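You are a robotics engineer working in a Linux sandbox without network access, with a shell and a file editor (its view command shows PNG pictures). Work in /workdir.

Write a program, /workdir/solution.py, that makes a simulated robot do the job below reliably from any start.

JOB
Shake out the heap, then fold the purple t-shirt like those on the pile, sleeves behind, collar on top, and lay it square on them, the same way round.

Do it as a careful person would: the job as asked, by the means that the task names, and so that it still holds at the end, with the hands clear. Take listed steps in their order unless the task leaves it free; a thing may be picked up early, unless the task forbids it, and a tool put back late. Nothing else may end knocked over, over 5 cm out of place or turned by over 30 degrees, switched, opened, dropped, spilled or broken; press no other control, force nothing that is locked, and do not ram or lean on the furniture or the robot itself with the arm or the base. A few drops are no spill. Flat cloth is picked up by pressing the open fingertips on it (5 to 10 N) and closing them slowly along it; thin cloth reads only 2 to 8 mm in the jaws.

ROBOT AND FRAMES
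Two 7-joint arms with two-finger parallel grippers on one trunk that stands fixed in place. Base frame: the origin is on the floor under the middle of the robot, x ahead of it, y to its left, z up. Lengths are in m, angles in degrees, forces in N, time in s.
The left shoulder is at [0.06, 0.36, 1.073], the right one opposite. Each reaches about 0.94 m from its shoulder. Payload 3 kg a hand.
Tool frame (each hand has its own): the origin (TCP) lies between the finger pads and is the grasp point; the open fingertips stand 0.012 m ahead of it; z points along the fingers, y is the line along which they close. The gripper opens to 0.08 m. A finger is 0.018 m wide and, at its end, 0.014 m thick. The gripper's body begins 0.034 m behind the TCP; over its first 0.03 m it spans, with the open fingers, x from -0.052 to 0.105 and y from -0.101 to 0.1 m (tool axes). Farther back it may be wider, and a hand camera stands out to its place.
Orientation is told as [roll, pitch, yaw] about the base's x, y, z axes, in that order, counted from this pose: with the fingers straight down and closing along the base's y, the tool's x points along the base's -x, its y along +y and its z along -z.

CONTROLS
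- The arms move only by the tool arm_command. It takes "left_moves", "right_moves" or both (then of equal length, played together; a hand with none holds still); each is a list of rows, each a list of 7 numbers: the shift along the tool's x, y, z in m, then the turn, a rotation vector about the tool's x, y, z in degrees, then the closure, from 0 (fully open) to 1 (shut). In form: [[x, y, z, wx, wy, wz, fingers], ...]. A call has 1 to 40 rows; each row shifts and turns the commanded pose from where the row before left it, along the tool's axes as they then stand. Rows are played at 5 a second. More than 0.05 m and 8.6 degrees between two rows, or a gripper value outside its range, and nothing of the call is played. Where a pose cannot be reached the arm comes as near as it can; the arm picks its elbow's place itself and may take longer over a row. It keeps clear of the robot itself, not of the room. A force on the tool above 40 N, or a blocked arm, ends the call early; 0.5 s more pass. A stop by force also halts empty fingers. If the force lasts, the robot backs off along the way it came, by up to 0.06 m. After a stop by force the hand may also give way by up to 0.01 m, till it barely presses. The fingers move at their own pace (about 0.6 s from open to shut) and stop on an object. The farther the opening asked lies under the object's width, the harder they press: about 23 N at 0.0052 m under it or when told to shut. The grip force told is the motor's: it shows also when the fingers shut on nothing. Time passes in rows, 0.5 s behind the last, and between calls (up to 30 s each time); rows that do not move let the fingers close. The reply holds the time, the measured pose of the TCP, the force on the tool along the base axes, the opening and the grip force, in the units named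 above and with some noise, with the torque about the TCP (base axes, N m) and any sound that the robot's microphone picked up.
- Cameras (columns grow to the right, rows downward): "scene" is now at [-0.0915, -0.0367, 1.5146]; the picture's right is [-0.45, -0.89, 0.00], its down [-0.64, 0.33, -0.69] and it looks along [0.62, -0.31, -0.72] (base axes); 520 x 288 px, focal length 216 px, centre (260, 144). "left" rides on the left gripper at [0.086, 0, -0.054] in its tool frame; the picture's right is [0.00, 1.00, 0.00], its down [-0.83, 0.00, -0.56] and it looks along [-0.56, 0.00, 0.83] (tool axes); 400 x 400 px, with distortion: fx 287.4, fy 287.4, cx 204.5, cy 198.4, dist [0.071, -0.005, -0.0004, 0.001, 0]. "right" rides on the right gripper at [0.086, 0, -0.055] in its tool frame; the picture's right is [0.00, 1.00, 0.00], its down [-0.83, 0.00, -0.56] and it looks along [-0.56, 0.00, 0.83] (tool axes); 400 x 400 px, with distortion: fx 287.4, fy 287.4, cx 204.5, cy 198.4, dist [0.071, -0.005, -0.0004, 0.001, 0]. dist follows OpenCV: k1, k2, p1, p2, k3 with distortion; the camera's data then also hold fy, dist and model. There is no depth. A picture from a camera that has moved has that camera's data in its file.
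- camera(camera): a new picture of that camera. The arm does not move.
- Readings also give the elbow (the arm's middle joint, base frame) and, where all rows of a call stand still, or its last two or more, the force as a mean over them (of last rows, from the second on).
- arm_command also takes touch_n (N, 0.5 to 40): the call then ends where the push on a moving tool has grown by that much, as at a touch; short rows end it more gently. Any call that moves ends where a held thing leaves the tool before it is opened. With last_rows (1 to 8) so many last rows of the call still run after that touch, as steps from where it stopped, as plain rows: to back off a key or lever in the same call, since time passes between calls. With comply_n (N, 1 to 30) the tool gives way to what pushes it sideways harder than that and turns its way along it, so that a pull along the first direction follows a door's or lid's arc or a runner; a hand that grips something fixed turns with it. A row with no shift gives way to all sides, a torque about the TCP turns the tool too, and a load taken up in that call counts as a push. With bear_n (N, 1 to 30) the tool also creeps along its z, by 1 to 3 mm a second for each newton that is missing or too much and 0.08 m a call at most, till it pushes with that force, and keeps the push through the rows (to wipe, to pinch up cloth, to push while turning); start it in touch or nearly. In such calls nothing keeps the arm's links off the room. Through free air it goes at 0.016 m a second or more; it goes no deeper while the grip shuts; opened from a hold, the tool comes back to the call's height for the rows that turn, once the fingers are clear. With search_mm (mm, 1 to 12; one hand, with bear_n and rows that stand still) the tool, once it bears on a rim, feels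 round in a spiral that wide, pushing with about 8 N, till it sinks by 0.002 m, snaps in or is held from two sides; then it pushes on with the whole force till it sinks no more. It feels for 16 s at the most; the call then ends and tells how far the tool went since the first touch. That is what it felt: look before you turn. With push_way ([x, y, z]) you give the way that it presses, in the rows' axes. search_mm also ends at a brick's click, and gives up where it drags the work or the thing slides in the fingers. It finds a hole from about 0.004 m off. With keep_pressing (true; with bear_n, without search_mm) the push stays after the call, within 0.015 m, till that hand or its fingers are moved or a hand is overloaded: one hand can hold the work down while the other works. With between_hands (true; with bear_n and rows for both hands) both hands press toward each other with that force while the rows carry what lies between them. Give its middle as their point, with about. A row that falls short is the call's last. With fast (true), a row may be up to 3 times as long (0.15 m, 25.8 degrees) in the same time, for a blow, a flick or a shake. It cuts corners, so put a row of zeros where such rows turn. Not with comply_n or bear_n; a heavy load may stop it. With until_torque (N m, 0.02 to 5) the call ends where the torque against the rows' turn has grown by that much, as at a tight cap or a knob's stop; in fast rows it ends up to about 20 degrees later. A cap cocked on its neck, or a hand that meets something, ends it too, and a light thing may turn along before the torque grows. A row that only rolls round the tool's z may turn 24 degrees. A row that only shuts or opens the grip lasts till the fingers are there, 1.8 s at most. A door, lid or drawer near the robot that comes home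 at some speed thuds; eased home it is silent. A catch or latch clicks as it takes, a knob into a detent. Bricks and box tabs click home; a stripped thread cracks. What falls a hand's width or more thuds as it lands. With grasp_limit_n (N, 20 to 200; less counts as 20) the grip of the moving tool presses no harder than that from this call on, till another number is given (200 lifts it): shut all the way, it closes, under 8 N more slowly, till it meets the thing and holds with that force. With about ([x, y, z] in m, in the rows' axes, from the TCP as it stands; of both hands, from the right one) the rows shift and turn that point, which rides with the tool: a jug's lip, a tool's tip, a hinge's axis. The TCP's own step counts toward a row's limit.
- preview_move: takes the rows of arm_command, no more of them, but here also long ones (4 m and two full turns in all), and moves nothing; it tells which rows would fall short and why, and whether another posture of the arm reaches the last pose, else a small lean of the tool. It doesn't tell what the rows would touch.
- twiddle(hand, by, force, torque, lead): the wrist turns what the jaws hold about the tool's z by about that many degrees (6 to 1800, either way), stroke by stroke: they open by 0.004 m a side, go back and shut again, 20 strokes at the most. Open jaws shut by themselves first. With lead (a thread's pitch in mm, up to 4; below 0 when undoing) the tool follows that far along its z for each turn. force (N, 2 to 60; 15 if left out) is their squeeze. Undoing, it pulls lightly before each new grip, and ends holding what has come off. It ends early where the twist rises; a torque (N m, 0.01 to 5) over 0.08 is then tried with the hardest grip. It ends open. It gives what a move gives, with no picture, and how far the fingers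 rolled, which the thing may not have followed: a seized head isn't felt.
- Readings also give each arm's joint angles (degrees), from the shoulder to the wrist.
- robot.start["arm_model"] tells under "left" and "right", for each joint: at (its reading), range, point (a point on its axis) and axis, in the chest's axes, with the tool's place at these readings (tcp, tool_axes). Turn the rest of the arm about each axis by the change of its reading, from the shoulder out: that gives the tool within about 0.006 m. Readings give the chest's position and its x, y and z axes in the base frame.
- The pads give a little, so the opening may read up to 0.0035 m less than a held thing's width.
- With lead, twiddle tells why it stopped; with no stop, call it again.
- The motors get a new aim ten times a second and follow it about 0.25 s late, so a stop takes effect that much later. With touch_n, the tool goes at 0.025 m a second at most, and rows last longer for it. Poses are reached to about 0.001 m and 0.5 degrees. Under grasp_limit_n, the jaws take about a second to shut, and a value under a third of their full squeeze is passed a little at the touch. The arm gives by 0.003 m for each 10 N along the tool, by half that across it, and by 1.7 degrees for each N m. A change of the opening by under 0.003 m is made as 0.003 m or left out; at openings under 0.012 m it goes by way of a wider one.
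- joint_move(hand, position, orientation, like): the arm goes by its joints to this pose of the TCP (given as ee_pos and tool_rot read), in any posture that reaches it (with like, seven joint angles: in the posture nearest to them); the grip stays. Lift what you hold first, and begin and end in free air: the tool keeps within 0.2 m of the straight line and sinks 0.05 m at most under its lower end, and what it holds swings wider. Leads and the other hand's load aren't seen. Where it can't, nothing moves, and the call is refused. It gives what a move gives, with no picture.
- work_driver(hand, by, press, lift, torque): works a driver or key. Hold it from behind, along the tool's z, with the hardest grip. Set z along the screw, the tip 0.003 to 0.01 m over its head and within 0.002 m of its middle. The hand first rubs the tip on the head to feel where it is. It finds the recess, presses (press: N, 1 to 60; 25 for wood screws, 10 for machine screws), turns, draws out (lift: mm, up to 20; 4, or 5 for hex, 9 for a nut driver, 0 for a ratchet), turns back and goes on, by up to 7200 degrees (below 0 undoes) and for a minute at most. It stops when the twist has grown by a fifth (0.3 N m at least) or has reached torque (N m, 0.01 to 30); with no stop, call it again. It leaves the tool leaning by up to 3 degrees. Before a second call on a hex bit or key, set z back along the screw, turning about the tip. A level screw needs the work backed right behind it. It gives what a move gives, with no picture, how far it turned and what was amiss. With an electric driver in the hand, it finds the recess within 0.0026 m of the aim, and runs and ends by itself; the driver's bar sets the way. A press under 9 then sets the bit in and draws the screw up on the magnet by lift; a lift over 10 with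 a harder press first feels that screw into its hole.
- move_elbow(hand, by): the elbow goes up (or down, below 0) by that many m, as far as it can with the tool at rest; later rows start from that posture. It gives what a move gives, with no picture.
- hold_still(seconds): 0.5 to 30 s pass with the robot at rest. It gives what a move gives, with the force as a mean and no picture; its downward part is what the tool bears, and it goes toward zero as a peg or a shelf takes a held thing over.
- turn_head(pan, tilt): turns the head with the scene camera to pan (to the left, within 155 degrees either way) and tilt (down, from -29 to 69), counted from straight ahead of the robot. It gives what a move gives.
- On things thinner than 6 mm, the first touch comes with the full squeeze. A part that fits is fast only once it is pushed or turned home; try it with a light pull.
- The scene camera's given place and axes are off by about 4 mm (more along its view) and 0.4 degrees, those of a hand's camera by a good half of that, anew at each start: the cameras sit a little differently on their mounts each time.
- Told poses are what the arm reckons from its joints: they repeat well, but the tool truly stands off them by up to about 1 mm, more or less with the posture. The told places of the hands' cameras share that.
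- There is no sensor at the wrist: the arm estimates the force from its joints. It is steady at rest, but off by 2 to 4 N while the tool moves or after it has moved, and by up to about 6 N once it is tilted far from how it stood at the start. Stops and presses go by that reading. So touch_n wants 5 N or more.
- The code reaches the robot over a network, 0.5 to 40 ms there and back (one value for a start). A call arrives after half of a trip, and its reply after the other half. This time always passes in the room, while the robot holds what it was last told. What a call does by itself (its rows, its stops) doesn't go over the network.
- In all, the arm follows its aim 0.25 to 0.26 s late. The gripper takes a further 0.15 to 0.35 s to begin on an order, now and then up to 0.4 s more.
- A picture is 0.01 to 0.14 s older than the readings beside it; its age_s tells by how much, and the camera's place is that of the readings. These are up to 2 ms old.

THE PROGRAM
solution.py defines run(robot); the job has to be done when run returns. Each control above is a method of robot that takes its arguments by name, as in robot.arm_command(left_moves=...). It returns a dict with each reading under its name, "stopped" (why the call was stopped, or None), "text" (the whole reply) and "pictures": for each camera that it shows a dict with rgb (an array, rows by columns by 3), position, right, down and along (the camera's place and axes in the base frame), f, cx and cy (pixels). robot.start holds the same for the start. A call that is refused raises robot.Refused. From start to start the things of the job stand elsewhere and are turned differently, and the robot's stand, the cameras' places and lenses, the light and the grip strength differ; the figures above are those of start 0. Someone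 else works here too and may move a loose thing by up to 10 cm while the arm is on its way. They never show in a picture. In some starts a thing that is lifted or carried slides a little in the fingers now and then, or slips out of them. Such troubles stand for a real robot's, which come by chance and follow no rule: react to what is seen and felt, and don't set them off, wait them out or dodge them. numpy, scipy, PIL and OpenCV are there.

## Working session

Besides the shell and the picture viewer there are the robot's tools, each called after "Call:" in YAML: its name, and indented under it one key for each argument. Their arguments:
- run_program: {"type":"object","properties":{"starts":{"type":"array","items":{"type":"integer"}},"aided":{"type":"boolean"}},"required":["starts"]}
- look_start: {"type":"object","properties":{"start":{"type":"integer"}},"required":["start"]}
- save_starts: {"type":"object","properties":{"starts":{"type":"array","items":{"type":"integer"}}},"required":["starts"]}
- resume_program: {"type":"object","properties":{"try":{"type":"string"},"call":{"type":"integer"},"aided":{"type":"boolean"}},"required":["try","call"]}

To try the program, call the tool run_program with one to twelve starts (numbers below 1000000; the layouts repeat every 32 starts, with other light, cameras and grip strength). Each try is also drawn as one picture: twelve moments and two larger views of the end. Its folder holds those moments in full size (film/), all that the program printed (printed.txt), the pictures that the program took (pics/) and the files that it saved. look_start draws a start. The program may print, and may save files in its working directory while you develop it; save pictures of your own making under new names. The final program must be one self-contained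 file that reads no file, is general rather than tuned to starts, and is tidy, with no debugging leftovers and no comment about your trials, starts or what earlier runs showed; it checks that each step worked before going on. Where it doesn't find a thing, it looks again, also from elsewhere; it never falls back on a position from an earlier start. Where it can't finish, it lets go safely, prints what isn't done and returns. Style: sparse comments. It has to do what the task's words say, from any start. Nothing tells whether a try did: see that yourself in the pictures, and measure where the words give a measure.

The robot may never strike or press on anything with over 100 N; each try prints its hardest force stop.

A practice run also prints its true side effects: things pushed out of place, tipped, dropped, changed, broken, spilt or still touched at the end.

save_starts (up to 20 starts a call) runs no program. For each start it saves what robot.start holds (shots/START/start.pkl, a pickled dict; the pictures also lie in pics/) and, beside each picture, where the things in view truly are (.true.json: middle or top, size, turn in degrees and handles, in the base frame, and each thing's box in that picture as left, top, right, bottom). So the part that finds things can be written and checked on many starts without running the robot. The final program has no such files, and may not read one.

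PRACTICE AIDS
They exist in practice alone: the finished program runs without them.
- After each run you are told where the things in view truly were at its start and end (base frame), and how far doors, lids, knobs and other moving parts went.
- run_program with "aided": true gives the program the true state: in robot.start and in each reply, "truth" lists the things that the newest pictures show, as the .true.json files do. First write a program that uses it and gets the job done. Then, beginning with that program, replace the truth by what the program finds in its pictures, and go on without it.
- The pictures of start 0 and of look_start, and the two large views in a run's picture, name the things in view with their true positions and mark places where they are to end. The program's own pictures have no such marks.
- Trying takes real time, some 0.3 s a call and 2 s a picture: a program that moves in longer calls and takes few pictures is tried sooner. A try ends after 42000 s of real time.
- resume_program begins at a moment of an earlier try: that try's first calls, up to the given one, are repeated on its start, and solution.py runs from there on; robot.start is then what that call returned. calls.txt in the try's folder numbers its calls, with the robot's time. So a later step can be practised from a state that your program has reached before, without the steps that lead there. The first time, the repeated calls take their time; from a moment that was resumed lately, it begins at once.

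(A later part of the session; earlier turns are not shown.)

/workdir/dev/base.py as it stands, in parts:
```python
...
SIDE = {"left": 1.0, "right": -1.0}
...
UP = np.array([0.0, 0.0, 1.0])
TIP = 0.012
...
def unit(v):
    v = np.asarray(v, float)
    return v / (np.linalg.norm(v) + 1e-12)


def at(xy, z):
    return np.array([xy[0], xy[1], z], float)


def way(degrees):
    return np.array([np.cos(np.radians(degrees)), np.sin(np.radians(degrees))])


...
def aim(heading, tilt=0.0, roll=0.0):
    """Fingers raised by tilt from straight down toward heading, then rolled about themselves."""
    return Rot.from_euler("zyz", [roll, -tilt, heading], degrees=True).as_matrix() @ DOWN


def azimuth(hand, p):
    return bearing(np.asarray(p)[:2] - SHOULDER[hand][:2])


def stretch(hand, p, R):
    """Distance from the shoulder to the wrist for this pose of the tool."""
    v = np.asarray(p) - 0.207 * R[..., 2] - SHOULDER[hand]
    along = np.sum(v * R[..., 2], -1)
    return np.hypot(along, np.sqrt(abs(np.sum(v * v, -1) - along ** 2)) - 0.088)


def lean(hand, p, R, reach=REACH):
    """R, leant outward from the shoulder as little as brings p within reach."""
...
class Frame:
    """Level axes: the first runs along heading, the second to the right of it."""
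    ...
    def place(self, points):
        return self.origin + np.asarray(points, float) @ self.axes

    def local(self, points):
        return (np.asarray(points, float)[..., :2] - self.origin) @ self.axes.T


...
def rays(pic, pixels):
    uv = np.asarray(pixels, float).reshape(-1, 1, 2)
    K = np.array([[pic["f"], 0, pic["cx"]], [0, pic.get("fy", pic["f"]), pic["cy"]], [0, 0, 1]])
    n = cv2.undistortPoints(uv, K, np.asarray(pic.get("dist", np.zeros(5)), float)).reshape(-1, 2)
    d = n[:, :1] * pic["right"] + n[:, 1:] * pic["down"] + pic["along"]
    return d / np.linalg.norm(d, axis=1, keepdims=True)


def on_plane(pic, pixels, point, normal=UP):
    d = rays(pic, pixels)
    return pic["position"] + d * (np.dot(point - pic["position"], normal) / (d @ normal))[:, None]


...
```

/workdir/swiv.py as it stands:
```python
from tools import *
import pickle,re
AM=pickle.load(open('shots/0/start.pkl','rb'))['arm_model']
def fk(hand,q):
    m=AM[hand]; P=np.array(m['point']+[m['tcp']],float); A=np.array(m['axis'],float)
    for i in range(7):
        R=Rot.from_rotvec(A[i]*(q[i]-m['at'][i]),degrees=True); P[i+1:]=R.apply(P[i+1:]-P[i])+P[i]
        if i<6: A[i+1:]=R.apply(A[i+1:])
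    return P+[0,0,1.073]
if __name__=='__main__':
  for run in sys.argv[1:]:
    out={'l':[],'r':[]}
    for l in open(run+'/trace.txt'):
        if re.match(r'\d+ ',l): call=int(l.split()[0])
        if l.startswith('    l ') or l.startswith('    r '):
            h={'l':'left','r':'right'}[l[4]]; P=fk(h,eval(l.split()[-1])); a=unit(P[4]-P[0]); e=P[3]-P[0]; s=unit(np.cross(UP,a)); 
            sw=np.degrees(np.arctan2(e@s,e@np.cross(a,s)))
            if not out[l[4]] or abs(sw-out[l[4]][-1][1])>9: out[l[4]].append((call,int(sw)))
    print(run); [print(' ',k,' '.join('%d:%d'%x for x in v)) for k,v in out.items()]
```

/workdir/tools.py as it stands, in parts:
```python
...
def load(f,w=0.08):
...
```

View /workdir/pics/m.png

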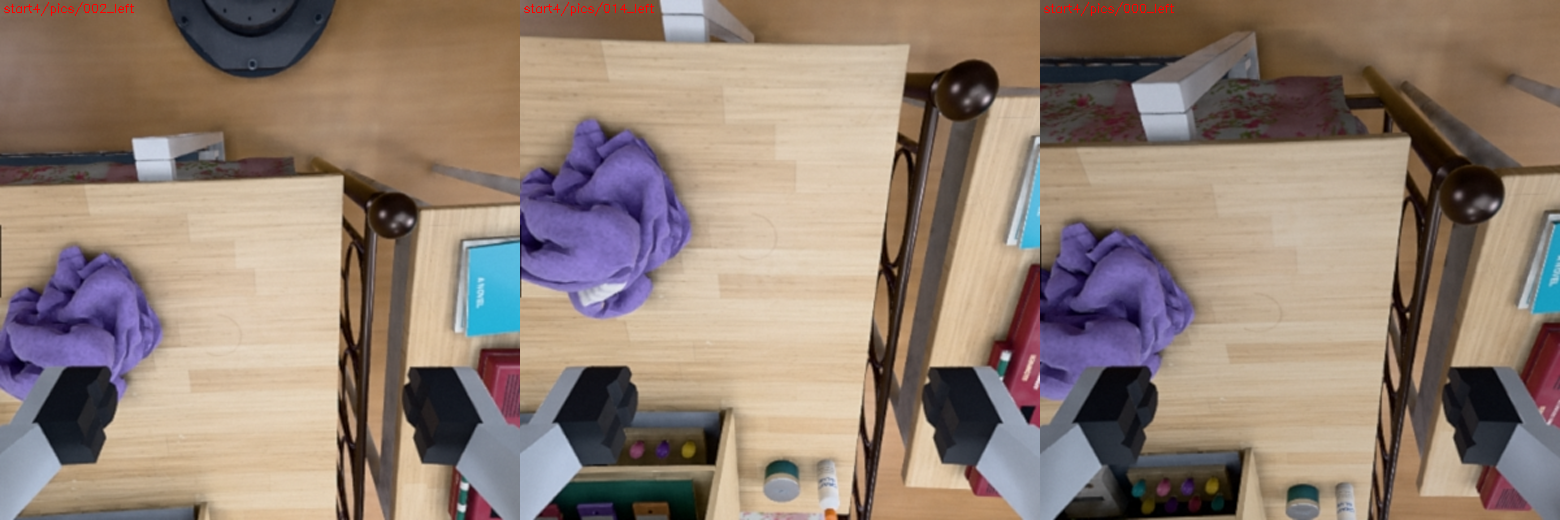

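```bash
cd /workdir && cat > t1.py <<'E'
from swiv import *
import re
P=[load('runs/013_start4/pics/%s_left'%n) for n in ('002','014','000')]
px=np.array([(392,215),(448,90),(432,194)])/1.3
A=np.zeros((3,3));b=np.zeros(3)
for p,u in zip(P,px):
    d=rays(p,u)[0];M=np.eye(3)-np.outer(d,d);A+=M;b+=M@p['position']
c=np.linalg.solve(A,b);T=Frame([0.4486,0.1457],2.2)
print(c,T.local(c),c[2]-0.7423,[r/1.3/287*((c-p['position'])@p['along']) for r,p in zip((23,30,30),P)])
for z in (0.74,0.76,0.78,0.80):
    print(z,[T.local(on_plane(p,np.array(u)/1.3,np.array([0,0,z]))).round(3).tolist() for p,u in zip(P,([(370,250),(362,500)],[(408,140),(357,480)],[(408,230),(370,490)]))])
def seg(a,b,c,d):
    s=np.linspace(0,1,30)[:,None];return np.linalg.norm((a+s*(b-a))[:,None]-(c+s*(d-c))[None],axis=-1).min()
def gap(ql,qr):
    L,R=fk('left',ql),fk('right',qr)
    return sorted((round(seg(L[i],L[i+1],R[j],R[j+1]),3),i,j) for i in range(3,7) for j in range(3,7))[:3]
print(fk('left',[34,-22,-9,137,-3,59,3]).round(3))
for s,calls in ((4,(24,25,26,28,30,48,50,52)),(0,(24,26,28,30,31)),(9,(49,51))):
    t=open('runs/013_start%d/trace.txt'%s).read().split('\n')
    for i,l in enumerate(t):
        if re.match(r'\d+ ',l) and int(l.split()[0]) in calls: print(s,l[:20],'BLOCK' if 'meet' in t[i+3] else '',gap(eval(t[i+1].split()[-1]),eval(t[i+2].split()[-1])))
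E
python3 t1.py; cat mock.py
```

```text
[0.49280186 0.20724765 0.78841673] [ 0.04653196 -0.05980547] 0.04611672528742339 [np.float64(0.030544452454492683), np.float64(0.034494409206556255), np.float64(0.0317209666530976)]
0.74 [[[0.111, -0.046], [0.608, -0.051]], [[0.107, -0.044], [0.804, -0.052]], [[0.117, -0.063], [0.781, -0.088]]]
0.76 [[[0.104, -0.041], [0.583, -0.045]], [[0.104, -0.037], [0.774, -0.045]], [[0.105, -0.055], [0.737, -0.079]]]
0.78 [[[0.097, -0.035], [0.558, -0.04]], [[0.1, -0.03], [0.744, -0.038]], [[0.093, -0.047], [0.693, -0.069]]]
0.8 [[[0.09, -0.03], [0.532, -0.034]], [[0.097, -0.023], [0.714, -0.03]], [[0.081, -0.039], [0.649, -0.06]]]
[[ 0.06   0.36   1.073]
 [ 0.06   0.36   1.073]
 [-0.038  0.426  1.366]
 [ 0.032  0.395  1.397]
 [ 0.374  0.224  1.308]
 [ 0.374  0.224  1.308]
 [ 0.461  0.179  1.21 ]
 [ 0.47   0.173  1.11 ]]
4 24 43.3 soft<pinch<f  [(np.float64(0.189), 5, 3), (np.float64(0.189), 6, 3), (np.float64(0.191), 5, 4)]
4 25 46.0 soft<grip<pi  [(np.float64(0.183), 5, 3), (np.float64(0.183), 6, 3), (np.float64(0.186), 5, 4)]
4 26 49.1 soft<fold_ac  [(np.float64(0.174), 5, 5), (np.float64(0.174), 6, 5), (np.float64(0.175), 5, 3)]
4 28 49.9 soft<fold_ac BLOCK [(np.float64(0.174), 5, 5), (np.float64(0.174), 6, 5), (np.float64(0.175), 5, 3)]
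4 30 51.6 soft<release BLOCK [(np.float64(0.17), 5, 3), (np.float64(0.17), 5, 5), (np.float64(0.17), 6, 3)]
4 48 81.6 soft<pinch<s  [(np.float64(0.194), 5, 5), (np.float64(0.194), 6, 5), (np.float64(0.197), 5, 3)]
4 50 86.3 soft<stack  BLOCK [(np.float64(0.197), 5, 5), (np.float64(0.197), 6, 5), (np.float64(0.199), 5, 3)]
4 52 93.1 soft<stack   [(np.float64(0.233), 6, 6), (np.float64(0.237), 5, 5), (np.float64(0.237), 6, 5)]
0 24 39.3 soft<pinch<f  [(np.float64(0.214), 5, 3), (np.float64(0.214), 5, 5), (np.float64(0.214), 6, 3)]
0 26 45.0 soft<fold_ac  [(np.float64(0.184), 5, 3), (np.float64(0.184), 5, 5), (np.float64(0.184), 6, 3)]
0 28 48.7 soft<fold_ac  [(np.float64(0.193), 5, 3), (np.float64(0.193), 6, 3), (np.float64(0.194), 5, 5)]
0 30 50.5 soft<release  [(np.float64(0.188), 5, 3), (np.float64(0.188), 6, 3), (np.float64(0.194), 5, 4)]
0 31 51.8 soft<overvie BLOCK [(np.float64(0.191), 6, 6), (np.float64(0.194), 5, 5), (np.float64(0.194), 5, 6)]
9 49 81.0 soft<pinch<s  [(np.float64(0.19), 5, 5), (np.float64(0.19), 6, 5), (np.float64(0.193), 5, 3)]
9 51 87.0 soft<stack  BLOCK [(np.float64(0.213), 5, 3), (np.float64(0.213), 6, 3), (np.float64(0.223), 5, 5)]
import sys,os,glob,json
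seed=int(sys.argv[1]); D='/workdir/mock/%d'%seed; os.makedirs(D,exist_ok=True); os.chdir(D)
for f in glob.glob('*.png'): os.remove(f)
exec(open('/workdir/solution.py').read())
rng=np.random.default_rng(seed)
LAY=[((0.47,0.10),-4.75,(0.709,-0.791),-4),((0.449,0.146),2.25,(0.737,-0.573),4),((0.46,0.24),4.5,(0.786,-0.505),10),((0.44,0.09),-4,(0.675,-0.714),-9)][seed%4]
class Mock:
    class Refused(Exception): pass
    def __init__(s):
        s.T=Frame(LAY[0],LAY[1]); s.P=Frame(LAY[2],LAY[3]); s.z=0.745; s.t=0; s.n=0
        h=0.03; g=np.array([(i,j) for i in range(-13,14) for j in range(25)])
        ok=[cv2.pointPolygonTest(PATTERN.astype(np.float32),(float(i*h),float(j*h)),True)>-0.011 for i,j in g]
        g=g[ok]; idx={tuple(k):n for n,k in enumerate(g)}; s.uv=g*h; s.E=[]
        for d in ((1,0),(0,1),(1,1),(1,-1)):
            for par in (0,1):
                e=np.array([(n,idx[(i+d[0],j+d[1])]) for (i,j),n in idx.items() if (i+d[0],j+d[1]) in idx and (i if d[0] else j)%2==par])
                s.E.append((e[:,0],e[:,1],h*np.hypot(*d),1.0 if 0 in d else 0.0))
        s.Q=np.array([[idx[k] for k in q] for (i,j) in idx for q in ([(i,j),(i+1,j),(i+1,j+1)],[(i,j),(i+1,j+1),(i,j+1)],[(i,j),(i+1,j),(i,j+1)],[(i,j),(i,j+1),(i-1,j+1)]) if all(k in idx for k in q)])
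        c=s.uv[s.Q].mean(1); s.pr=(abs(c[:,0])<0.07)&(abs(c[:,1]-0.45)<0.05)
        q=Frame([0,0],rng.uniform(0,360)).place(s.uv-[0,0.35]); s.x=np.c_[q+s.T.place([0.225,0.38]),np.full(len(q),s.z+0.003)]+rng.normal(0,0.001,(len(q),3)); s.v=s.x*0
        s.p={'left':np.array([0.56,0,1.05]),'right':np.array([0.37,-0.45,1.05])}; s.R={k:DOWN.copy() for k in HANDS}; s.c={k:0. for k in HANDS}; s.g={}; s.inf=True
        k=rng.integers(len(q)); p0=s.x[k].copy(); top=at(s.T.place([0.225,0.38]),1.6); keep=s.p['left']
        s.g['left']=(np.array([k]),np.zeros((1,3)))
        for p in np.r_[np.linspace(p0,top,10),[top]*8,np.linspace(top,at(top,0.78),15)]: s.step({'left':(s.x[k].copy(),p,DOWN)})
        s.g={}; s.inf=False; s.step({}); s.t=0; s.start=s.reply()
    def step(s,mv,n=60):
        dt=0.2/n; s.t+=0.2
        for it in range(n):
            x0=s.x; s.v*=1-2.0*dt; s.v[:,2]-=9.8*dt; x=x0+s.v*dt
            for rep in range(4):
              for h,(ids,off) in s.g.items():
                a,b,R=mv.get(h,(s.p[h],s.p[h],s.R[h])); x[ids]=a+(b-a)*(it+1)/n+off@R.T
              for i,j,L,k in s.E:
                d=x[j]-x[i]; l=np.sqrt((d*d).sum(1))+1e-9; e=(l-L)/l*0.5; e=np.where(e>0,e,np.maximum(e,-1)*(0.03*k+0.002)); d*=e[:,None]; x[i]+=d; x[j]-=d
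            for F,lo,hi,z in ((s.T,np.array([-9.,-9]) if s.inf else np.zeros(2),np.array([9.,9]),s.z+0.003),(s.P,-np.array([.175,.14]),np.array([.175,.14]),s.z+0.042)):
                if s.inf and F is s.P: continue
                q=F.local(x); m=np.minimum(q-lo,hi-q); side=m.min(1)
                if F is s.P: z=s.z+0.042*np.clip(side/0.02+1,0,1); hit=x[:,2]<z; side=side*0+9; hit&=z>s.z+0.003
                else: hit=(side>0)&(x[:,2]<z)
                pen=z-x[:,2]; w=hit&(side<pen)
                if w.any(): x[w,:2]-=F.axes[m[w].argmin(1)]*side[w,None]
                u=hit&~w; x[u,2]+=pen[u]; d=(x-x0)[u,:2]; l=np.linalg.norm(d,axis=1)+1e-12; x[u,:2]-=d*np.minimum(1,0.5*pen[u]/l)[:,None]
            s.v=(x-x0)/dt; s.x=x
    def reply(s,**k):
        s.n+=1; r={'time':round(s.t,1),'stopped':None,'text':'','pictures':{}}
        for h in HANDS:
            r.update({h+'_ee_pos':s.p[h].tolist(),h+'_tool_rot':Rot.from_matrix(s.R[h]@DOWN).as_euler('xyz',degrees=True).tolist(),h+'_contact_force':[0,0,0],h+'_width':0.006 if h in s.g else round(0.08*(1-s.c[h]),4),h+'_grip_force':0,h+'_joint angles':[0]*7,h+'_elbow':[0,0,1.4]})
        return r|k
    def turn_head(s,**k): return s.reply()
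    def hold_still(s,seconds):
        for _ in range(int(seconds*5)): s.step({})
        return s.reply()
    def joint_move(s,hand,position,orientation,like=None):
        s.p[hand]=np.array(position); s.R[hand]=rpy(*orientation); return s.reply()
    def arm_command(s,left_moves=None,right_moves=None,fast=False,touch_n=None,bear_n=None,**k):
        M={h:m for h,m in zip(HANDS,(left_moves,right_moves)) if m}; warn=set(); assert not(fast and bear_n)
        n=len(next(iter(M.values()))); assert n<=40 and all(len(m)==n for m in M.values())
        for i in range(n):
            mv={}
            for h,m in M.items():
                r=np.array(m[i]); f=3 if fast else 1; assert np.linalg.norm(r[:3])<=0.05*f and np.linalg.norm(r[3:6])<=8.6*f,r
                p=s.p[h]+s.R[h]@r[:3]; R=s.R[h]@Rot.from_rotvec(r[3:6],degrees=True).as_matrix()
                if stretch(h,p,R)>0.712: warn.add('%s REACH %.2f'%(h,stretch(h,p,R)))
                if stretch(h,p,R)<0.24: warn.add('%s CLOSE %.2f'%(h,stretch(h,p,R)))
                if abs(wrist_turn(h,p,to_angles(h,p,R)[2]))>150: warn.add(h+' WRIST')
                if p[2]+(PALM@R[2]).min()<s.z+0.003: warn.add(h+' PALM')
                if touch_n and p[2]<s.z+TIP: s.p[h]=at(p,s.z+TIP); return s.reply(stopped='touch')
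                if i==0: s.w0=0.08*(1-s.c[h])
                if r[6]>0.95 and s.c[h]<=0.95:
                    q=(s.x-p)@R; d=np.hypot(q[:,0],q[:,1]*0.8); ids=np.where((d<0.022)&(abs(q[:,2])<0.04))[0]
                    if len(ids) and s.w0>0.065: ids=ids[np.linalg.norm(s.uv[ids]-s.uv[ids[0]],axis=1)<0.05]
                    if len(ids): s.g[h]=(ids,q[ids]*[1,0.2,0.3])
                if r[6]<0.8: s.g.pop(h,None)
                q=s.P.local(p)
                if p[2]<s.z+0.03 and r[6]<0.1 and (abs(q)<[0.192,0.157]).all() and (p-s.p[h])[:2]@(s.P.origin-p[:2])>0:
                    a=bearing(R[:,0])-bearing(s.R[h][:,0]); loc=s.P.local(s.p[h]); F=Frame(p,s.P.heading+wrap(a)); s.P=Frame(F.place(-np.clip(loc,[-.191,-.156],[.191,.156])),F.heading)
                elif bear_n and r[6]<0.1 and (abs(q)<0.1).all(): s.P=Frame(s.P.origin+0.7*(p-s.p[h])[:2],s.P.heading)
                mv[h]=(s.p[h],p,R); s.p[h],s.R[h],s.c[h]=p,R,r[6]
            if np.linalg.norm(s.p['left']-s.p['right'])<0.2: warn.add('HANDS NEAR')
            if s.g or abs(s.v).max()>0.05: s.step(mv)
            else: s.t+=0.2
        for _ in range(2): s.step({})
        s.t+=0.1
        if warn: print(s.n,sorted(warn)[-3:])
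        return s.reply(text='\n'.join(sorted(warn)[-3:]))
    def camera(s,camera):
        if camera=='scene':
            al=np.r_[way(-12)*np.cos(.49),-np.sin(.49)]; ri=at(way(-102),0); pic=dict(position=np.array([-0.09,-0.015,1.53]),right=ri,down=np.cross(al,ri),along=al,f=216.,cx=260.,cy=144.); size=(288,520,3)
        else:
            R=s.R[camera]; pic=dict(position=s.p[camera]+R@[0.086,0,-0.054],right=R[:,1],down=R@[-0.8264,0,-0.5632],along=R@[-0.5632,0,0.8264],f=287.,cx=200.,cy=200.); size=(400,400,3)
        im=np.full(size,(90,60,40),np.uint8); uv=np.indices(size[:2]).reshape(2,-1).T[:,::-1]
        down=rays(pic,uv)[:,2]<0
        q=s.T.local(on_plane(pic,uv,UP*s.z)); im.reshape(-1,3)[down&(q>0).all(1)&(q<[0.75,1.5]).all(1)]=(220,190,140)
        q=s.P.local(on_plane(pic,uv,UP*(s.z+0.038))); im.reshape(-1,3)[down&(abs(q)<[.173,.138]).all(1)]=(195,170,50)
        X=s.x[s.Q]; d=X.mean(1)-pic['position']; front=(np.cross(X[:,1]-X[:,0],X[:,2]-X[:,0])*d).sum(1)<0; P=project(pic,X)
        for k in np.argsort(-np.linalg.norm(d,axis=1)):
            if ((X[k]-pic['position'])@pic['along']).min()>0.02: cv2.fillConvexPoly(im,(P[k]*16).astype(np.int32),(230,230,230) if front[k] and s.pr[k] and X[k,0,2]>0.85 else (130,100,190) if front[k] else (110,80,170),shift=4)
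        pic['rgb']=im; cv2.imwrite('%03d_%s.png'%(s.n,camera),im[...,::-1])
        return s.reply(pictures={camera:pic})
m=Mock(); run(m); print('end',m.t,_f(m.P),LAY[2:],_f(m.P.local(m.x).min(0)),_f(m.P.local(m.x).max(0)))
```

```bash
cd /workdir && grep -E "^# (survey|pile|flat|side|strip)" runs/012_start2/trace.txt; grep -v "^    T" runs/012_start2/trace.txt | cut -c1-200 | awk '/^10[3-9] /{p=1} p' | head -60; tail -n 22 runs/012_start2/calls.txt | cut -c1-150; cat story.py
```

```text
# survey 0.7487 Frame([0.4569,0.1022],-2.5) Frame([0.6746,-0.6748],9.7) [0.3449,0.2737]
# pile Frame([0.69,-0.831],1.5) Frame([0.6941,-0.829],3.4) [0.341,0.2732]
# flat Frame([0.7101,0.0561],1.5) Frame([0.7424,-0.0058],-1.7) 0.5 [0.157,0.1593,0.1607,0.1621,0.1657,0.1672,0.1678,0.1675,0.1671,0.1692,0.1698,0.115] 21
# flat Frame([0.7101,0.0561],1.5) Frame([0.7496,0.0898],-2.6) 0.5741 [0.1357,0.1346,0.1341,0.1364,0.1406,0.1448,0.1491,0.1533,0.1575,0.1638,0.166,0.1647] 1450
# flat Frame([0.7101,0.0561],1.5) Frame([0.749,0.0771],-0.1) 0.5926 [0.1271,0.1252,0.1292,0.1313,0.1314,0.1334,0.1375,0.1416,0.1437,0.1457,0.1478,0.1499] 0
# side {left:[-0.211,0.0174],right:[-0.2982,0.5515]} -0.1445
# strip {left:[-0.0765,0.0364],right:[0.1113,0.0521]} {left:[-0.0838,0.6444],right:[0.1243,0.6262]} 0.5922
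103 175.6 look<lay_out<turn_over ['scene']
104 179.3 lay_out<turn_over<make_strip 
    l [0.8521,0.0452,0.7765] [23,-17,-77] F [1.2,-1.3,0.7] w 0.0041 7.4 q [16,72,9,56,-17,24,-43]
    r [0.8665,-0.5635,0.774] [-19,-0,76] F [0.1,0.6,1.1] w 0.0034 30.3 q [-4,71,-17,56,25,36,-101]
105 181.2 release<lay_out<turn_over 
    l [0.8516,0.0449,0.8554] [23,-17,-77] F [1.6,1.5,0.5] w 0.0401 0.1 q [15,62,10,64,-16,27,-43]
    r [0.8668,-0.5634,0.8527] [-19,0,76] F [2.3,-0.6,0.1] w 0.0405 0.0 q [-1,62,-21,62,26,41,-102]
106 183.2 overview<inspect<make_strip 
    l [0.551,-0.0402,1.198] [0,8,-2] F [0.6,0.2,-0.1] w 0.0799 0.1 q [31,19,9,73,2,94,37]
    r [0.5302,-0.4811,1.198] [-0,8,-2] F [-0.8,-0.8,0.1] w 0.0799 0.0 q [30,-12,-40,108,-8,88,-5]
107 183.2 look<view<overview ['left']
108 183.2 look<view<overview ['right']
# flat Frame([0.7101,0.0561],1.5) Frame([0.749,0.0771],-0.1) 0.5926 [0.1271,0.1252,0.1292,0.1313,0.1314,0.1334,0.1375,0.1416,0.1437,0.1457,0.1478,0.1499] 0
# side {left:[-0.211,0.0174],right:[-0.2982,0.5515]} -0.1445
109 185.8 pinch<fold_side<make_strip 
    l [0.537,0.0588,0.7673] [0,0,-20] F [1.8,1.3,-0.8] w 0.0449 0.0 q [27,34,5,122,-6,25,17]
    r [0.4483,-0.4746,0.7672] [0,0,20] F [0.3,-0.2,1] w 0.0452 0.1 q [18,23,-25,150,45,14,-69]
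110 188.9 grip<pinch<fold_side 
    l [0.537,0.0587,0.7639] [-0,-0,-20] F [1.5,-0.3,5.6] w 0.0078 4.4 q [26,34,5,122,-6,23,16]
    r [0.4483,-0.4741,0.7646] [0,0,20] F [0.4,-1.6,6.4] w 0.0037 31.0 q [17,23,-24,149,45,13,-70]
111 190.6 grip<squeeze<pinch 
    l [0.537,0.0587,0.7639] [-0,-0,-20] F [1.5,-0.3,5.6] w 0.0078 4.7 q [26,34,5,122,-6,23,16]
    r [0.4483,-0.4741,0.7646] [0,0,20] F [0.2,-1.6,6.5] w 0.0037 30.7 q [17,23,-24,149,45,13,-70]
112 196.0 fold_side<make_strip 
    l [0.5308,0.0644,0.776] [0,-14,-20] F [1.8,0.6,0] w 0.0037 29.9 q [35,31,-4,132,-16,4,28]
    r [0.6204,-0.4683,0.7762] [-0,-14,20] F [1.3,1,-0.6] w 0.0037 31.0 q [22,38,-29,122,69,24,-84]
113 197.7 release<fold_side<make_strip 
    l [0.5304,0.066,0.8557] [-0,-14,-19] F [3.2,0.7,-0.4] w 0.0398 0.1 q [30,19,0,135,-13,13,24]
    r [0.6202,-0.4685,0.8564] [-0,-14,20] F [2.4,-1.7,-1.3] w 0.0394 0.0 q [30,27,-40,127,55,28,-73]
114 200.3 overview<fold_across 
    l [0.5496,-0.0439,1.198] [0,8,-2] F [2,0.6,-1] w 0.0799 0.0 q [32,20,8,72,2,94,37]
    r [0.5309,-0.4823,1.199] [0,8,-2] F [-0.8,-0.7,0.4] w 0.0796 0.1 q [46,-15,-53,108,-12,90,-2]
115 200.3 look<view<overview ['left']
116 200.3 look<view<overview ['right']
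# strip {left:[-0.0765,0.0364],right:[0.1113,0.0521]} {left:[-0.0838,0.6444],right:[0.1243,0.6262]} 0.5922
117 205.0 pinch<fold_across 
    l [0.536,0.0139,0.9593] [0,3,-1] F [1.3,0.1,0.4] w 0.0609 0.1 q [30,16,6,115,-0,52,35]
    r [0.6731,-0.0983,0.9223] [0,2,-1] F [0.6,-0.7,1.1] w 0.0615 0.0 q [-16,42,48,96,-34,60,43]
    ! left hand out of reach, approached as far as the arm can: row 6 (row 6: the arm would meet the other arm; short by 0.038 m and 1.0 degrees)
118 205.0 look ['scene']
97 168.0 s arm_command
98 171.7 s arm_command
99 171.7 s camera
100 173.0 s arm_command
101 173.0 s camera
102 175.6 s arm_command
103 175.6 s camera
104 179.3 s arm_command
105 181.2 s arm_command
106 183.2 s arm_command
107 183.2 s camera
108 183.3 s camera
109 185.8 s arm_command
110 188.9 s arm_command
111 190.6 s arm_command
112 196.0 s arm_command
113 197.7 s arm_command
114 200.3 s arm_command
115 200.3 s camera
116 200.4 s camera
117 205.0 s arm_command
118 205.0 s camera
from hang import *
def story(run,lo=0,hi=999,skip=('take_tail','pick_up','see_pile','shake','survey')):
    S=states(run); ims=[]
    for s,n in zip(S,S[1:]+[{'where':''}]):
        if not max(lo,14)<=s['call']<=hi or any(k in s['where'] for k in skip): continue
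        f=run+'/v%03d.jpg'%s['call']; im=None
        if 'spread' in s['where'] and 'spread' not in n['where']:
            sh=upright(load(s['file']),s['l'],s['r']); im=np.clip(sh.rgb[:350,50:500,::-1]*1.5,0,255).astype(np.uint8).copy()
            if s['T'] is not None:
                for k,c in enumerate(sh.cell(s['T'])): cv2.putText(im,'HHCCN'[k],(int(c[1])-54,int(c[0])+5),0,0.7,(0,200,0),2)
        elif os.path.exists(f): im=cv2.imread(f)[80:430,130:580].copy()
        if im is not None:
            cv2.putText(im,run.split('start')[1]+' %d'%s['call'],(3,340),0,0.8,(0,0,255),2); ims.append(im)
    return ims
if __name__=='__main__':
    cols=int(sys.argv[1]); ims=[]
    for a in sys.argv[2:]:
        a=a.split(':'); ims+=story(glob.glob('runs/%s_*start%s'%tuple(a[0].split('_')))[0],*map(int,a[1:]))
    mont(ims,'pics/m.png',cols,min(1.3,1800/450/cols))
```

```bash
cd /workdir && python3 story.py 3 012_2:85:120; nproc
```

```text
2
```

View /workdir/pics/m.png

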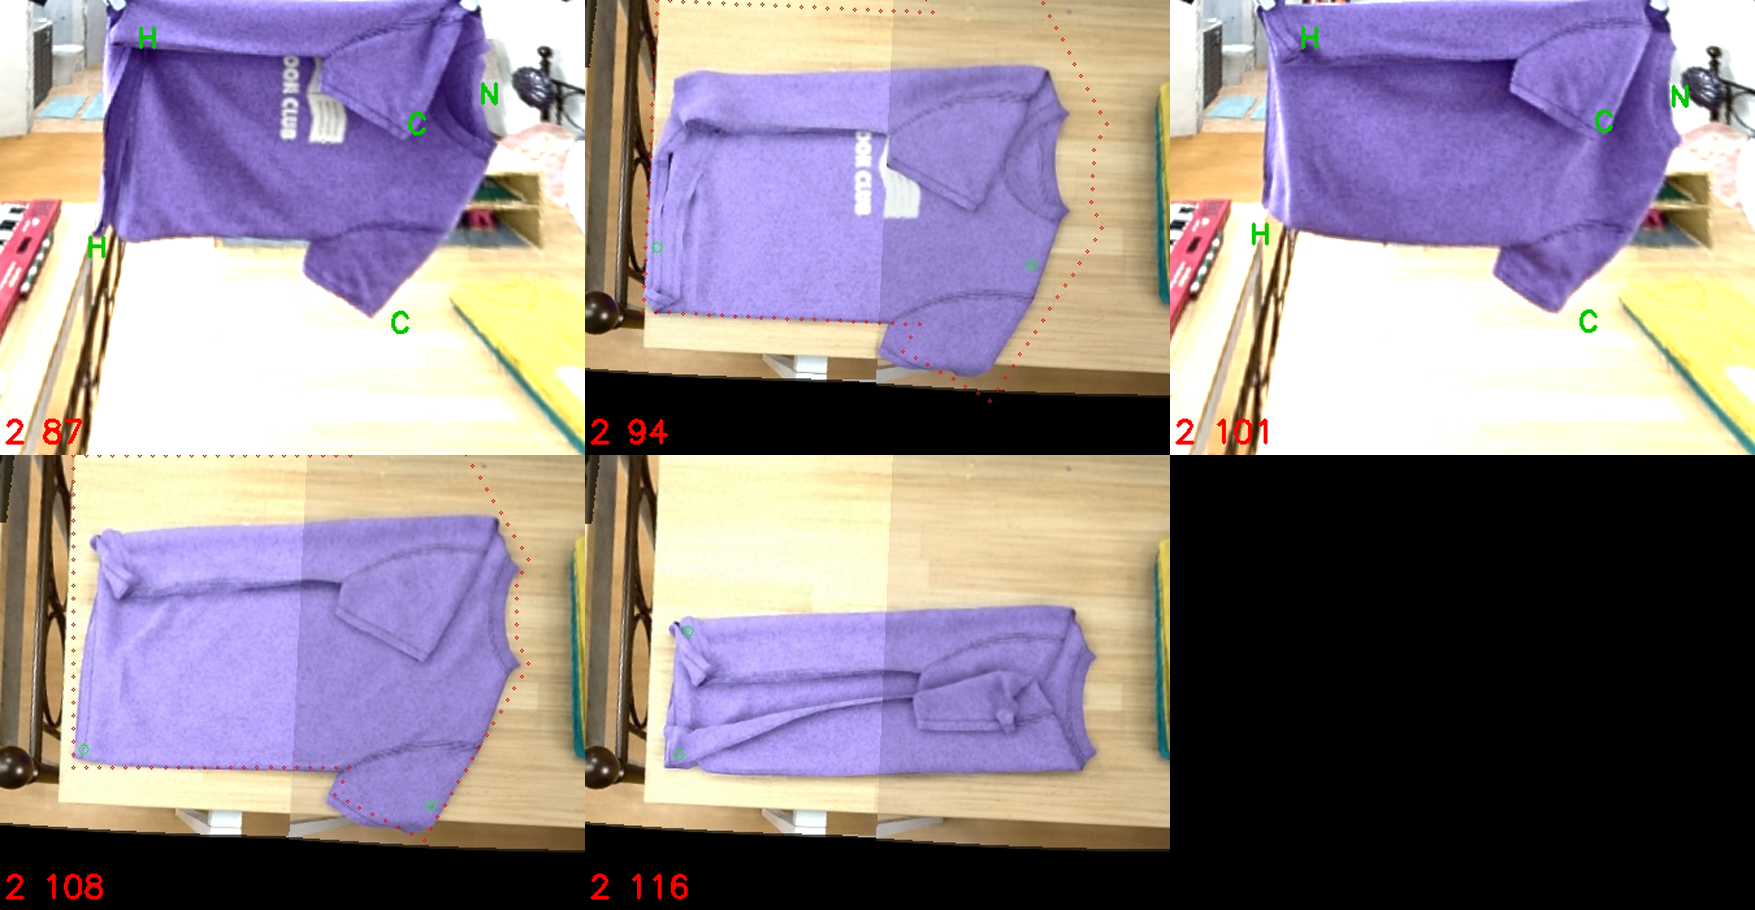

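```bash
cd /workdir && cat > ik.py <<'E'
from swiv import *
def fkR(hand,q):
    m=AM[hand]; P=np.array(m['point']+[m['tcp']],float); A=np.array(m['axis'],float); T=np.array(m['tool_axes'],float)
    for i in range(7):
        R=cv2.Rodrigues(A[i]*np.radians(q[i]-m['at'][i]))[0]; P[i+1:]=(P[i+1:]-P[i])@R.T+P[i]; A[i+1:]=A[i+1:]@R.T; T=T@R.T
    return P+[0,0,1.073],T.T
def ik(hand,p,R,q0=None,sw=0):
    q0=q0 if q0 is not None else np.array([-azimuth(hand,p)*SIDE[hand],40,0,100,0,40,0.])
    def f(q):
        P,T=fkR(hand,q); a=unit(P[4]-P[0]); e=P[3]-P[0]; s=unit(np.cross(UP,a))
        return np.r_[P[7]-p,0.2*(T-R).ravel(),0.03*(np.arctan2(e@s,e@np.cross(a,s))-np.radians(sw))]
    r=optimize.least_squares(f,q0,x_scale=50); return r.x,np.linalg.norm(r.fun)
def seg(a,b,c,d):
    s=np.linspace(0,1,30)[:,None];return np.linalg.norm((a+s*(b-a))[:,None]-(c+s*(d-c))[None],axis=-1).min()
def gap(l,r,sw=0):
    (ql,el),(qr,er)=ik('left',*l),ik('right',*r,sw=sw); L,R=fkR('left',ql)[0],fkR('right',qr)[0]
    L[7]=l[0]-0.07*l[1][:,2]; R[7]=r[0]-0.07*r[1][:,2]
    L=np.vstack([L,L[7]+0.08*l[1][:,0]]); R=np.vstack([R,R[7]+0.08*r[1][:,0]])
    g=min((round(float(seg(L[i],L[i+1],R[j],R[j+1])),3),i,j) for i in range(1,8) for j in range(1,8))
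    return g,ql.round().astype(int).tolist(),qr.round().astype(int).tolist(),round(el+er,3)
if __name__=='__main__':
  HAND=np.array([(x,y,z) for z in (-0.034,-0.07) for x,side in ((-0.052,0.025),(-0.032,0.101),(0.032,0.101),(0.07,0.025),(0.105,0.025)) for y in np.linspace(-side,side,9)])
  def room(T,p,R,top=0.745):
    pts=p+HAND@R.T; d,a=T.local(pts).T; h=pts[:,2]-top
    return np.max([h,-d,-a],0).min().round(3),(np.linalg.norm([d-0.047,a+0.06,np.maximum(h-0.046,0)],axis=0)-0.032).min().round(3)
  for T in (Frame([0.4486,0.1457],2.2),Frame([0.4698,0.0994],-4.8)):
    for across,height in ((0.055,0),(0.055,0.44),(0.2,0.25),(0.35,0.02)):
      for lh,lt,rh in ((-55,6,30),(3,36,3),(15,36,3),(15,45,20)):
        Rl=aim(T.heading+lh,lt); pl=at(T.place([0.03,across]),0.749+height)-TIP*Rl[:,2]
        pr=at(T.place([0.265,across]),0.757+height); Rr=lean('right',pr,aim(T.heading+rh,0))
        print(across,height,lh,lt,rh,room(T,pl,Rl),*gap((pl,Rl),(pr,Rr)))
E
python3 ik.py | sed 's/np.float64//g'
```

```text
0.055 0 -55 6 30 ((0.039), (0.016)) (0.171, 6, 7) [34, 28, 0, 138, 14, 8, -32] [35, 69, 0, 58, 0, 44, 3] 0.0
0.055 0 3 36 3 ((0.022), (-0.001)) (0.195, 6, 7) [53, 41, 0, 137, 60, -35, -3] [35, 69, 0, 58, 0, 44, 30] 0.0
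0.055 0 15 36 3 ((0.022), (0.018)) (0.193, 6, 7) [56, 44, 0, 126, 86, -34, -16] [35, 69, 0, 58, 0, 44, 30] 0.0
0.055 0 15 45 20 ((0.014), (0.026)) (0.208, 6, 7) [58, 49, 0, 127, 79, -44, -6] [35, 69, 0, 58, 0, 44, 13] 0.0
0.055 0.44 -55 6 30 ((0.479), (0.405)) (0.146, 5, 3) [32, -15, 0, 117, 2, 72, -22] [35, 35, 0, 57, 0, 64, 3] 0.0
0.055 0.44 3 36 3 ((0.419), (0.375)) (0.17, 5, 3) [39, -26, 0, 136, -33, 48, 62] [35, 35, 0, 57, 0, 64, 30] 0.0
0.055 0.44 15 36 3 ((0.419), (0.382)) (0.157, 5, 3) [42, -23, 0, 131, -37, 57, 76] [35, 35, 0, 57, 0, 64, 30] 0.0
0.055 0.44 15 45 20 ((0.402), (0.364)) (0.164, 5, 3) [44, -24, 0, 135, -49, 55, 85] [35, 35, 0, 57, 0, 64, 13] 0.0
0.2 0.25 -55 6 30 ((0.289), (0.263)) (0.161, 5, 3) [44, 8, 0, 119, 1, 47, -10] [26, 37, 0, 74, 0, 69, -7] 0.0
0.2 0.25 3 36 3 ((0.229), (0.256)) (0.191, 5, 3) [49, 5, 0, 128, -53, 37, 95] [26, 37, 0, 74, 0, 69, 20] 0.0
0.2 0.25 15 36 3 ((0.229), (0.27)) (0.181, 5, 3) [51, 7, 0, 123, -49, 46, 103] [26, 37, 0, 74, 0, 69, 20] 0.0
0.2 0.25 15 45 20 ((0.212), (0.265)) (0.19, 5, 3) [53, 8, 0, 124, -61, 50, 113] [26, 37, 0, 74, 0, 69, 3] 0.0
0.35 0.02 -55 6 30 ((0.059), (0.28)) (0.177, 6, 7) [52, 48, 0, 92, 0, 34, 0] [14, 48, 0, 92, 0, 40, -18] 0.0
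0.35 0.02 3 36 3 ((0.042), (0.28)) (0.204, 6, 7) [57, 48, 0, 94, -62, 36, 114] [14, 48, 0, 92, 0, 40, 9] 0.0
0.35 0.02 15 36 3 ((0.042), (0.286)) (0.2, 3, 3) [58, 50, 0, 90, -54, 45, 117] [14, 48, 0, 92, 0, 40, 9] 0.0
0.35 0.02 15 45 20 ((0.034), (0.289)) (0.213, 3, 3) [61, 52, 0, 89, -64, 50, 126] [14, 48, 0, 92, 0, 40, -8] 0.0
0.055 0 -55 6 30 ((0.039), (0.016)) (0.177, 6, 7) [37, 31, 0, 131, 11, 13, -33] [30, 67, 0, 59, 0, 54, 5] 0.0
0.055 0 3 36 3 ((0.022), (-0.001)) (0.204, 6, 7) [54, 43, 0, 130, 61, -32, -10] [30, 67, 0, 59, 0, 54, 32] 0.0
0.055 0 15 36 3 ((0.022), (0.018)) (0.202, 6, 7) [57, 47, 0, 119, 89, -33, -26] [30, 67, 0, 59, 0, 54, 32] 0.0
0.055 0 15 45 20 ((0.014), (0.026)) (0.217, 6, 7) [59, 51, 0, 120, 78, -42, -12] [30, 67, 0, 59, 0, 54, 15] 0.0
0.055 0.44 -55 6 30 ((0.479), (0.405)) (0.156, 5, 3) [35, -8, 0, 110, 3, 73, -25] [30, 33, 0, 58, 0, 72, 5] 0.0
0.055 0.44 3 36 3 ((0.419), (0.375)) (0.181, 5, 3) [41, -19, 0, 130, -32, 45, 58] [30, 33, 0, 58, 0, 72, 32] 0.0
0.055 0.44 15 36 3 ((0.419), (0.382)) (0.169, 5, 3) [44, -17, 0, 126, -36, 54, 72] [30, 33, 0, 58, 0, 72, 32] 0.0
0.055 0.44 15 45 20 ((0.402), (0.364)) (0.177, 5, 3) [45, -18, 0, 130, -49, 51, 82] [30, 33, 0, 58, 0, 72, 15] 0.0
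0.2 0.25 -55 6 30 ((0.289), (0.263)) (0.17, 5, 3) [47, 14, 0, 111, 2, 49, -14] [20, 30, 0, 86, 0, 64, -5] 0.0
0.2 0.25 3 36 3 ((0.229), (0.256)) (0.204, 6, 7) [51, 10, 0, 122, -52, 34, 90] [20, 30, 0, 86, 0, 64, 22] 0.0
0.2 0.25 15 36 3 ((0.229), (0.27)) (0.197, 5, 3) [54, 12, 0, 118, -49, 44, 98] [20, 30, 0, 86, 0, 64, 22] 0.0
0.2 0.25 15 45 20 ((0.212), (0.265)) (0.208, 5, 3) [56, 12, 0, 119, -62, 47, 110] [20, 30, 0, 86, 0, 64, 5] 0.0
0.35 0.02 -55 6 30 ((0.059), (0.28)) (0.177, 6, 7) [56, 53, 0, 84, 1, 38, -4] [8, 42, 0, 102, 0, 35, -17] 0.0
0.35 0.02 3 36 3 ((0.042), (0.28)) (0.204, 6, 7) [60, 52, 0, 89, -61, 35, 108] [8, 42, 0, 102, 0, 35, 10] 0.0
0.35 0.02 15 36 3 ((0.042), (0.286)) (0.202, 6, 7) [62, 54, 0, 84, -54, 44, 112] [8, 42, 0, 102, 0, 35, 10] 0.0
0.35 0.02 15 45 20 ((0.034), (0.289)) (0.217, 6, 7) [64, 55, 0, 83, -64, 49, 122] [8, 42, 0, 102, 0, 35, -7] 0.0
```

```bash
cd /workdir && cat > t1.py <<'E'
from ik import *
T=Frame([0.4486,0.1457],2.2);H=T.heading+6
def case(across,height,lh,lt,rh,rt,bank=0,d=0.03):
    B=Rot.from_rotvec([bank,0,0],degrees=True).as_matrix()
    pl=at(T.place([d,across]),0.757+height); pr=pl+at(0.235*way(H),0)
    Rl=lean('left',pl,B@aim(H+lh,lt)); Rr=lean('right',pr,B@aim(H+rh,rt))
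    print(across,height,lh,lt,rh,rt,round(stretch('right',pr,aim(H+rh,rt)),3),*gap((pl,Rl),(pr,Rr)))
case(0.06,0,-30,6,30,12);case(0.06,0,-60,6,50,15);case(0.06,0,-60,0,60,18);case(0.06,0.1,-60,10,60,25)
case(-0.03,0.38,-30,6,30,6);case(-0.03,0.38,-60,25,60,35);case(-0.03,0.38,-60,35,70,45);case(0,0.28,-60,25,60,35);case(0.16,0.16,-55,22,55,25);case(0.3,0.02,-50,18,50,15)
case(0.32,0.01,-27,18,27,0,10,0.06);case(0.32,0.01,-27,18,27,-12,10,0.06);case(0.15,0.38,-27,30,27,0,10,0.06)
print('lay')
for T in (T,Frame([0.4698,0.0994],-4.8)):
  for ph,d in ((20,0.2),(30,0.165),(40,0.135)):
    for back,z in ((0,0.82),(0.33,1.14)):
        pl=at(T.place([d,0.40])-back*way(ph),z); pr=pl+at(0.235*way(ph-90),0)
        Rl=lean('left',pl,aim(ph-100,25)); print(ph,pl.round(2),round(azimuth('left',pl)),round(np.degrees(np.arccos(-Rl[2,2]))),*gap((pl,Rl),(pr,aim(ph-70,-10))))
E
python3 t1.py
```

```text
0.06 0 -30 6 30 12 0.695 (0.164, 5, 3) [32, 29, 0, 138, -8, 7, 18] [36, 70, 0, 57, 1, 41, -2] 0.0
0.06 0 -60 6 50 15 0.69 (0.166, 5, 3) [34, 29, 0, 137, 13, 8, -30] [36, 69, 0, 60, 9, 38, -29] 0.0
0.06 0 -60 0 60 18 0.687 (0.159, 5, 3) [33, 29, 0, 134, 0, 16, -19] [35, 68, 0, 61, 16, 37, -45] 0.0
0.06 0.1 -60 10 60 25 0.658 (0.164, 5, 3) [34, 13, 0, 143, 12, 15, -29] [35, 54, 0, 74, 25, 33, -52] 0.0
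-0.03 0.38 -30 6 30 6 0.799 (0.138, 5, 3) [24, -22, 0, 133, 0, 63, 2] [41, 43, 0, 58, 0, 41, 3] 0.0
-0.03 0.38 -60 25 60 35 0.711 (0.189, 6, 3) [20, -29, 0, 145, 18, 44, -42] [39, 44, 0, 57, 24, 44, -42] 0.0
-0.03 0.38 -60 35 70 45 0.698 (0.219, 6, 3) [21, -32, 0, 150, 31, 35, -53] [37, 45, 0, 56, 39, 47, -60] 0.0
0 0.28 -60 25 60 35 0.673 (0.191, 6, 3) [26, -19, 0, 152, 24, 26, -45] [38, 45, 0, 67, 27, 40, -47] 0.0
0.16 0.16 -55 22 55 25 0.605 (0.169, 5, 3) [42, 11, 0, 138, 11, 9, -15] [29, 39, 0, 91, 27, 32, -55] 0.0
0.3 0.02 -50 18 50 15 0.588 (0.169, 5, 3) [49, 42, 0, 110, -13, 10, 20] [20, 47, 0, 97, 22, 26, -57] 0.0
0.32 0.01 -27 18 27 0 0.648 (0.177, 5, 3) [51, 50, 0, 92, -29, 34, 54] [16, 55, 0, 81, 14, 42, -29] 0.0
0.32 0.01 -27 18 27 -12 0.688 (0.183, 5, 3) [51, 50, 0, 92, -29, 34, 54] [17, 61, 0, 66, 6, 61, -23] 0.0
0.15 0.38 -27 30 27 0 0.753 (0.148, 5, 3) [42, -7, 0, 123, -26, 44, 37] [28, 38, 0, 58, 10, 68, -11] 0.0
lay
20 [ 0.66 -0.25  0.82] -45 31 (0.211, 6, 7) [44, 68, 0, 57, 29, 31, -58] [-10, 48, 0, 83, 8, 57, 35] 0.0
20 [ 0.35 -0.36  1.14] -68 25 (0.204, 6, 7) [67, 28, 0, 78, 7, 50, -17] [-32, -16, 0, 124, 3, 81, 17] 0.0
30 [ 0.63 -0.25  0.82] -47 25 (0.204, 6, 7) [46, 62, 0, 65, 19, 31, -39] [-9, 48, 0, 82, 6, 58, 28] 0.0
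30 [ 0.34 -0.41  1.14] -70 25 (0.2, 5, 3) [70, 39, 0, 59, 0, 56, 0] [-33, -9, 0, 117, 1, 82, 7] 0.0
40 [ 0.6  -0.25  0.82] -48 25 (0.204, 6, 7) [48, 57, 0, 75, 12, 23, -22] [-7, 49, 0, 81, 5, 60, 21] 0.0
40 [ 0.35 -0.46  1.14] -71 39 (0.188, 5, 3) [71, 44, 0, 57, -8, 40, 16] [-33, -1, 0, 108, 0, 83, -2] 0.0
20 [ 0.64 -0.32  0.82] -50 51 (0.231, 6, 7) [52, 76, 0, 48, 60, 12, -86] [-16, 46, 0, 87, 7, 56, 30] 0.0
20 [ 0.33 -0.43  1.14] -71 27 (0.207, 6, 7) [71, 41, 0, 57, 5, 55, -11] [-41, -13, 0, 121, 2, 82, 9] 0.0
30 [ 0.6  -0.31  0.82] -51 32 (0.212, 6, 7) [51, 68, 0, 57, 19, 25, -35] [-14, 45, 0, 87, 5, 57, 22] 0.0
30 [ 0.31 -0.48  1.14] -73 41 (0.198, 5, 3) [73, 45, 0, 57, -2, 37, 5] [-41, -6, 0, 113, 0, 83, -1] 0.0
40 [ 0.57 -0.31  0.82] -53 25 (0.204, 6, 7) [53, 64, 0, 63, 7, 28, -13] [-12, 45, 0, 87, 4, 57, 16] 0.0
40 [ 0.32 -0.52  1.14] -74 68 (0.216, 5, 3) [71, 55, 0, 52, -37, 6, 49] [-39, 1, 0, 105, -2, 84, -9] 0.0
```

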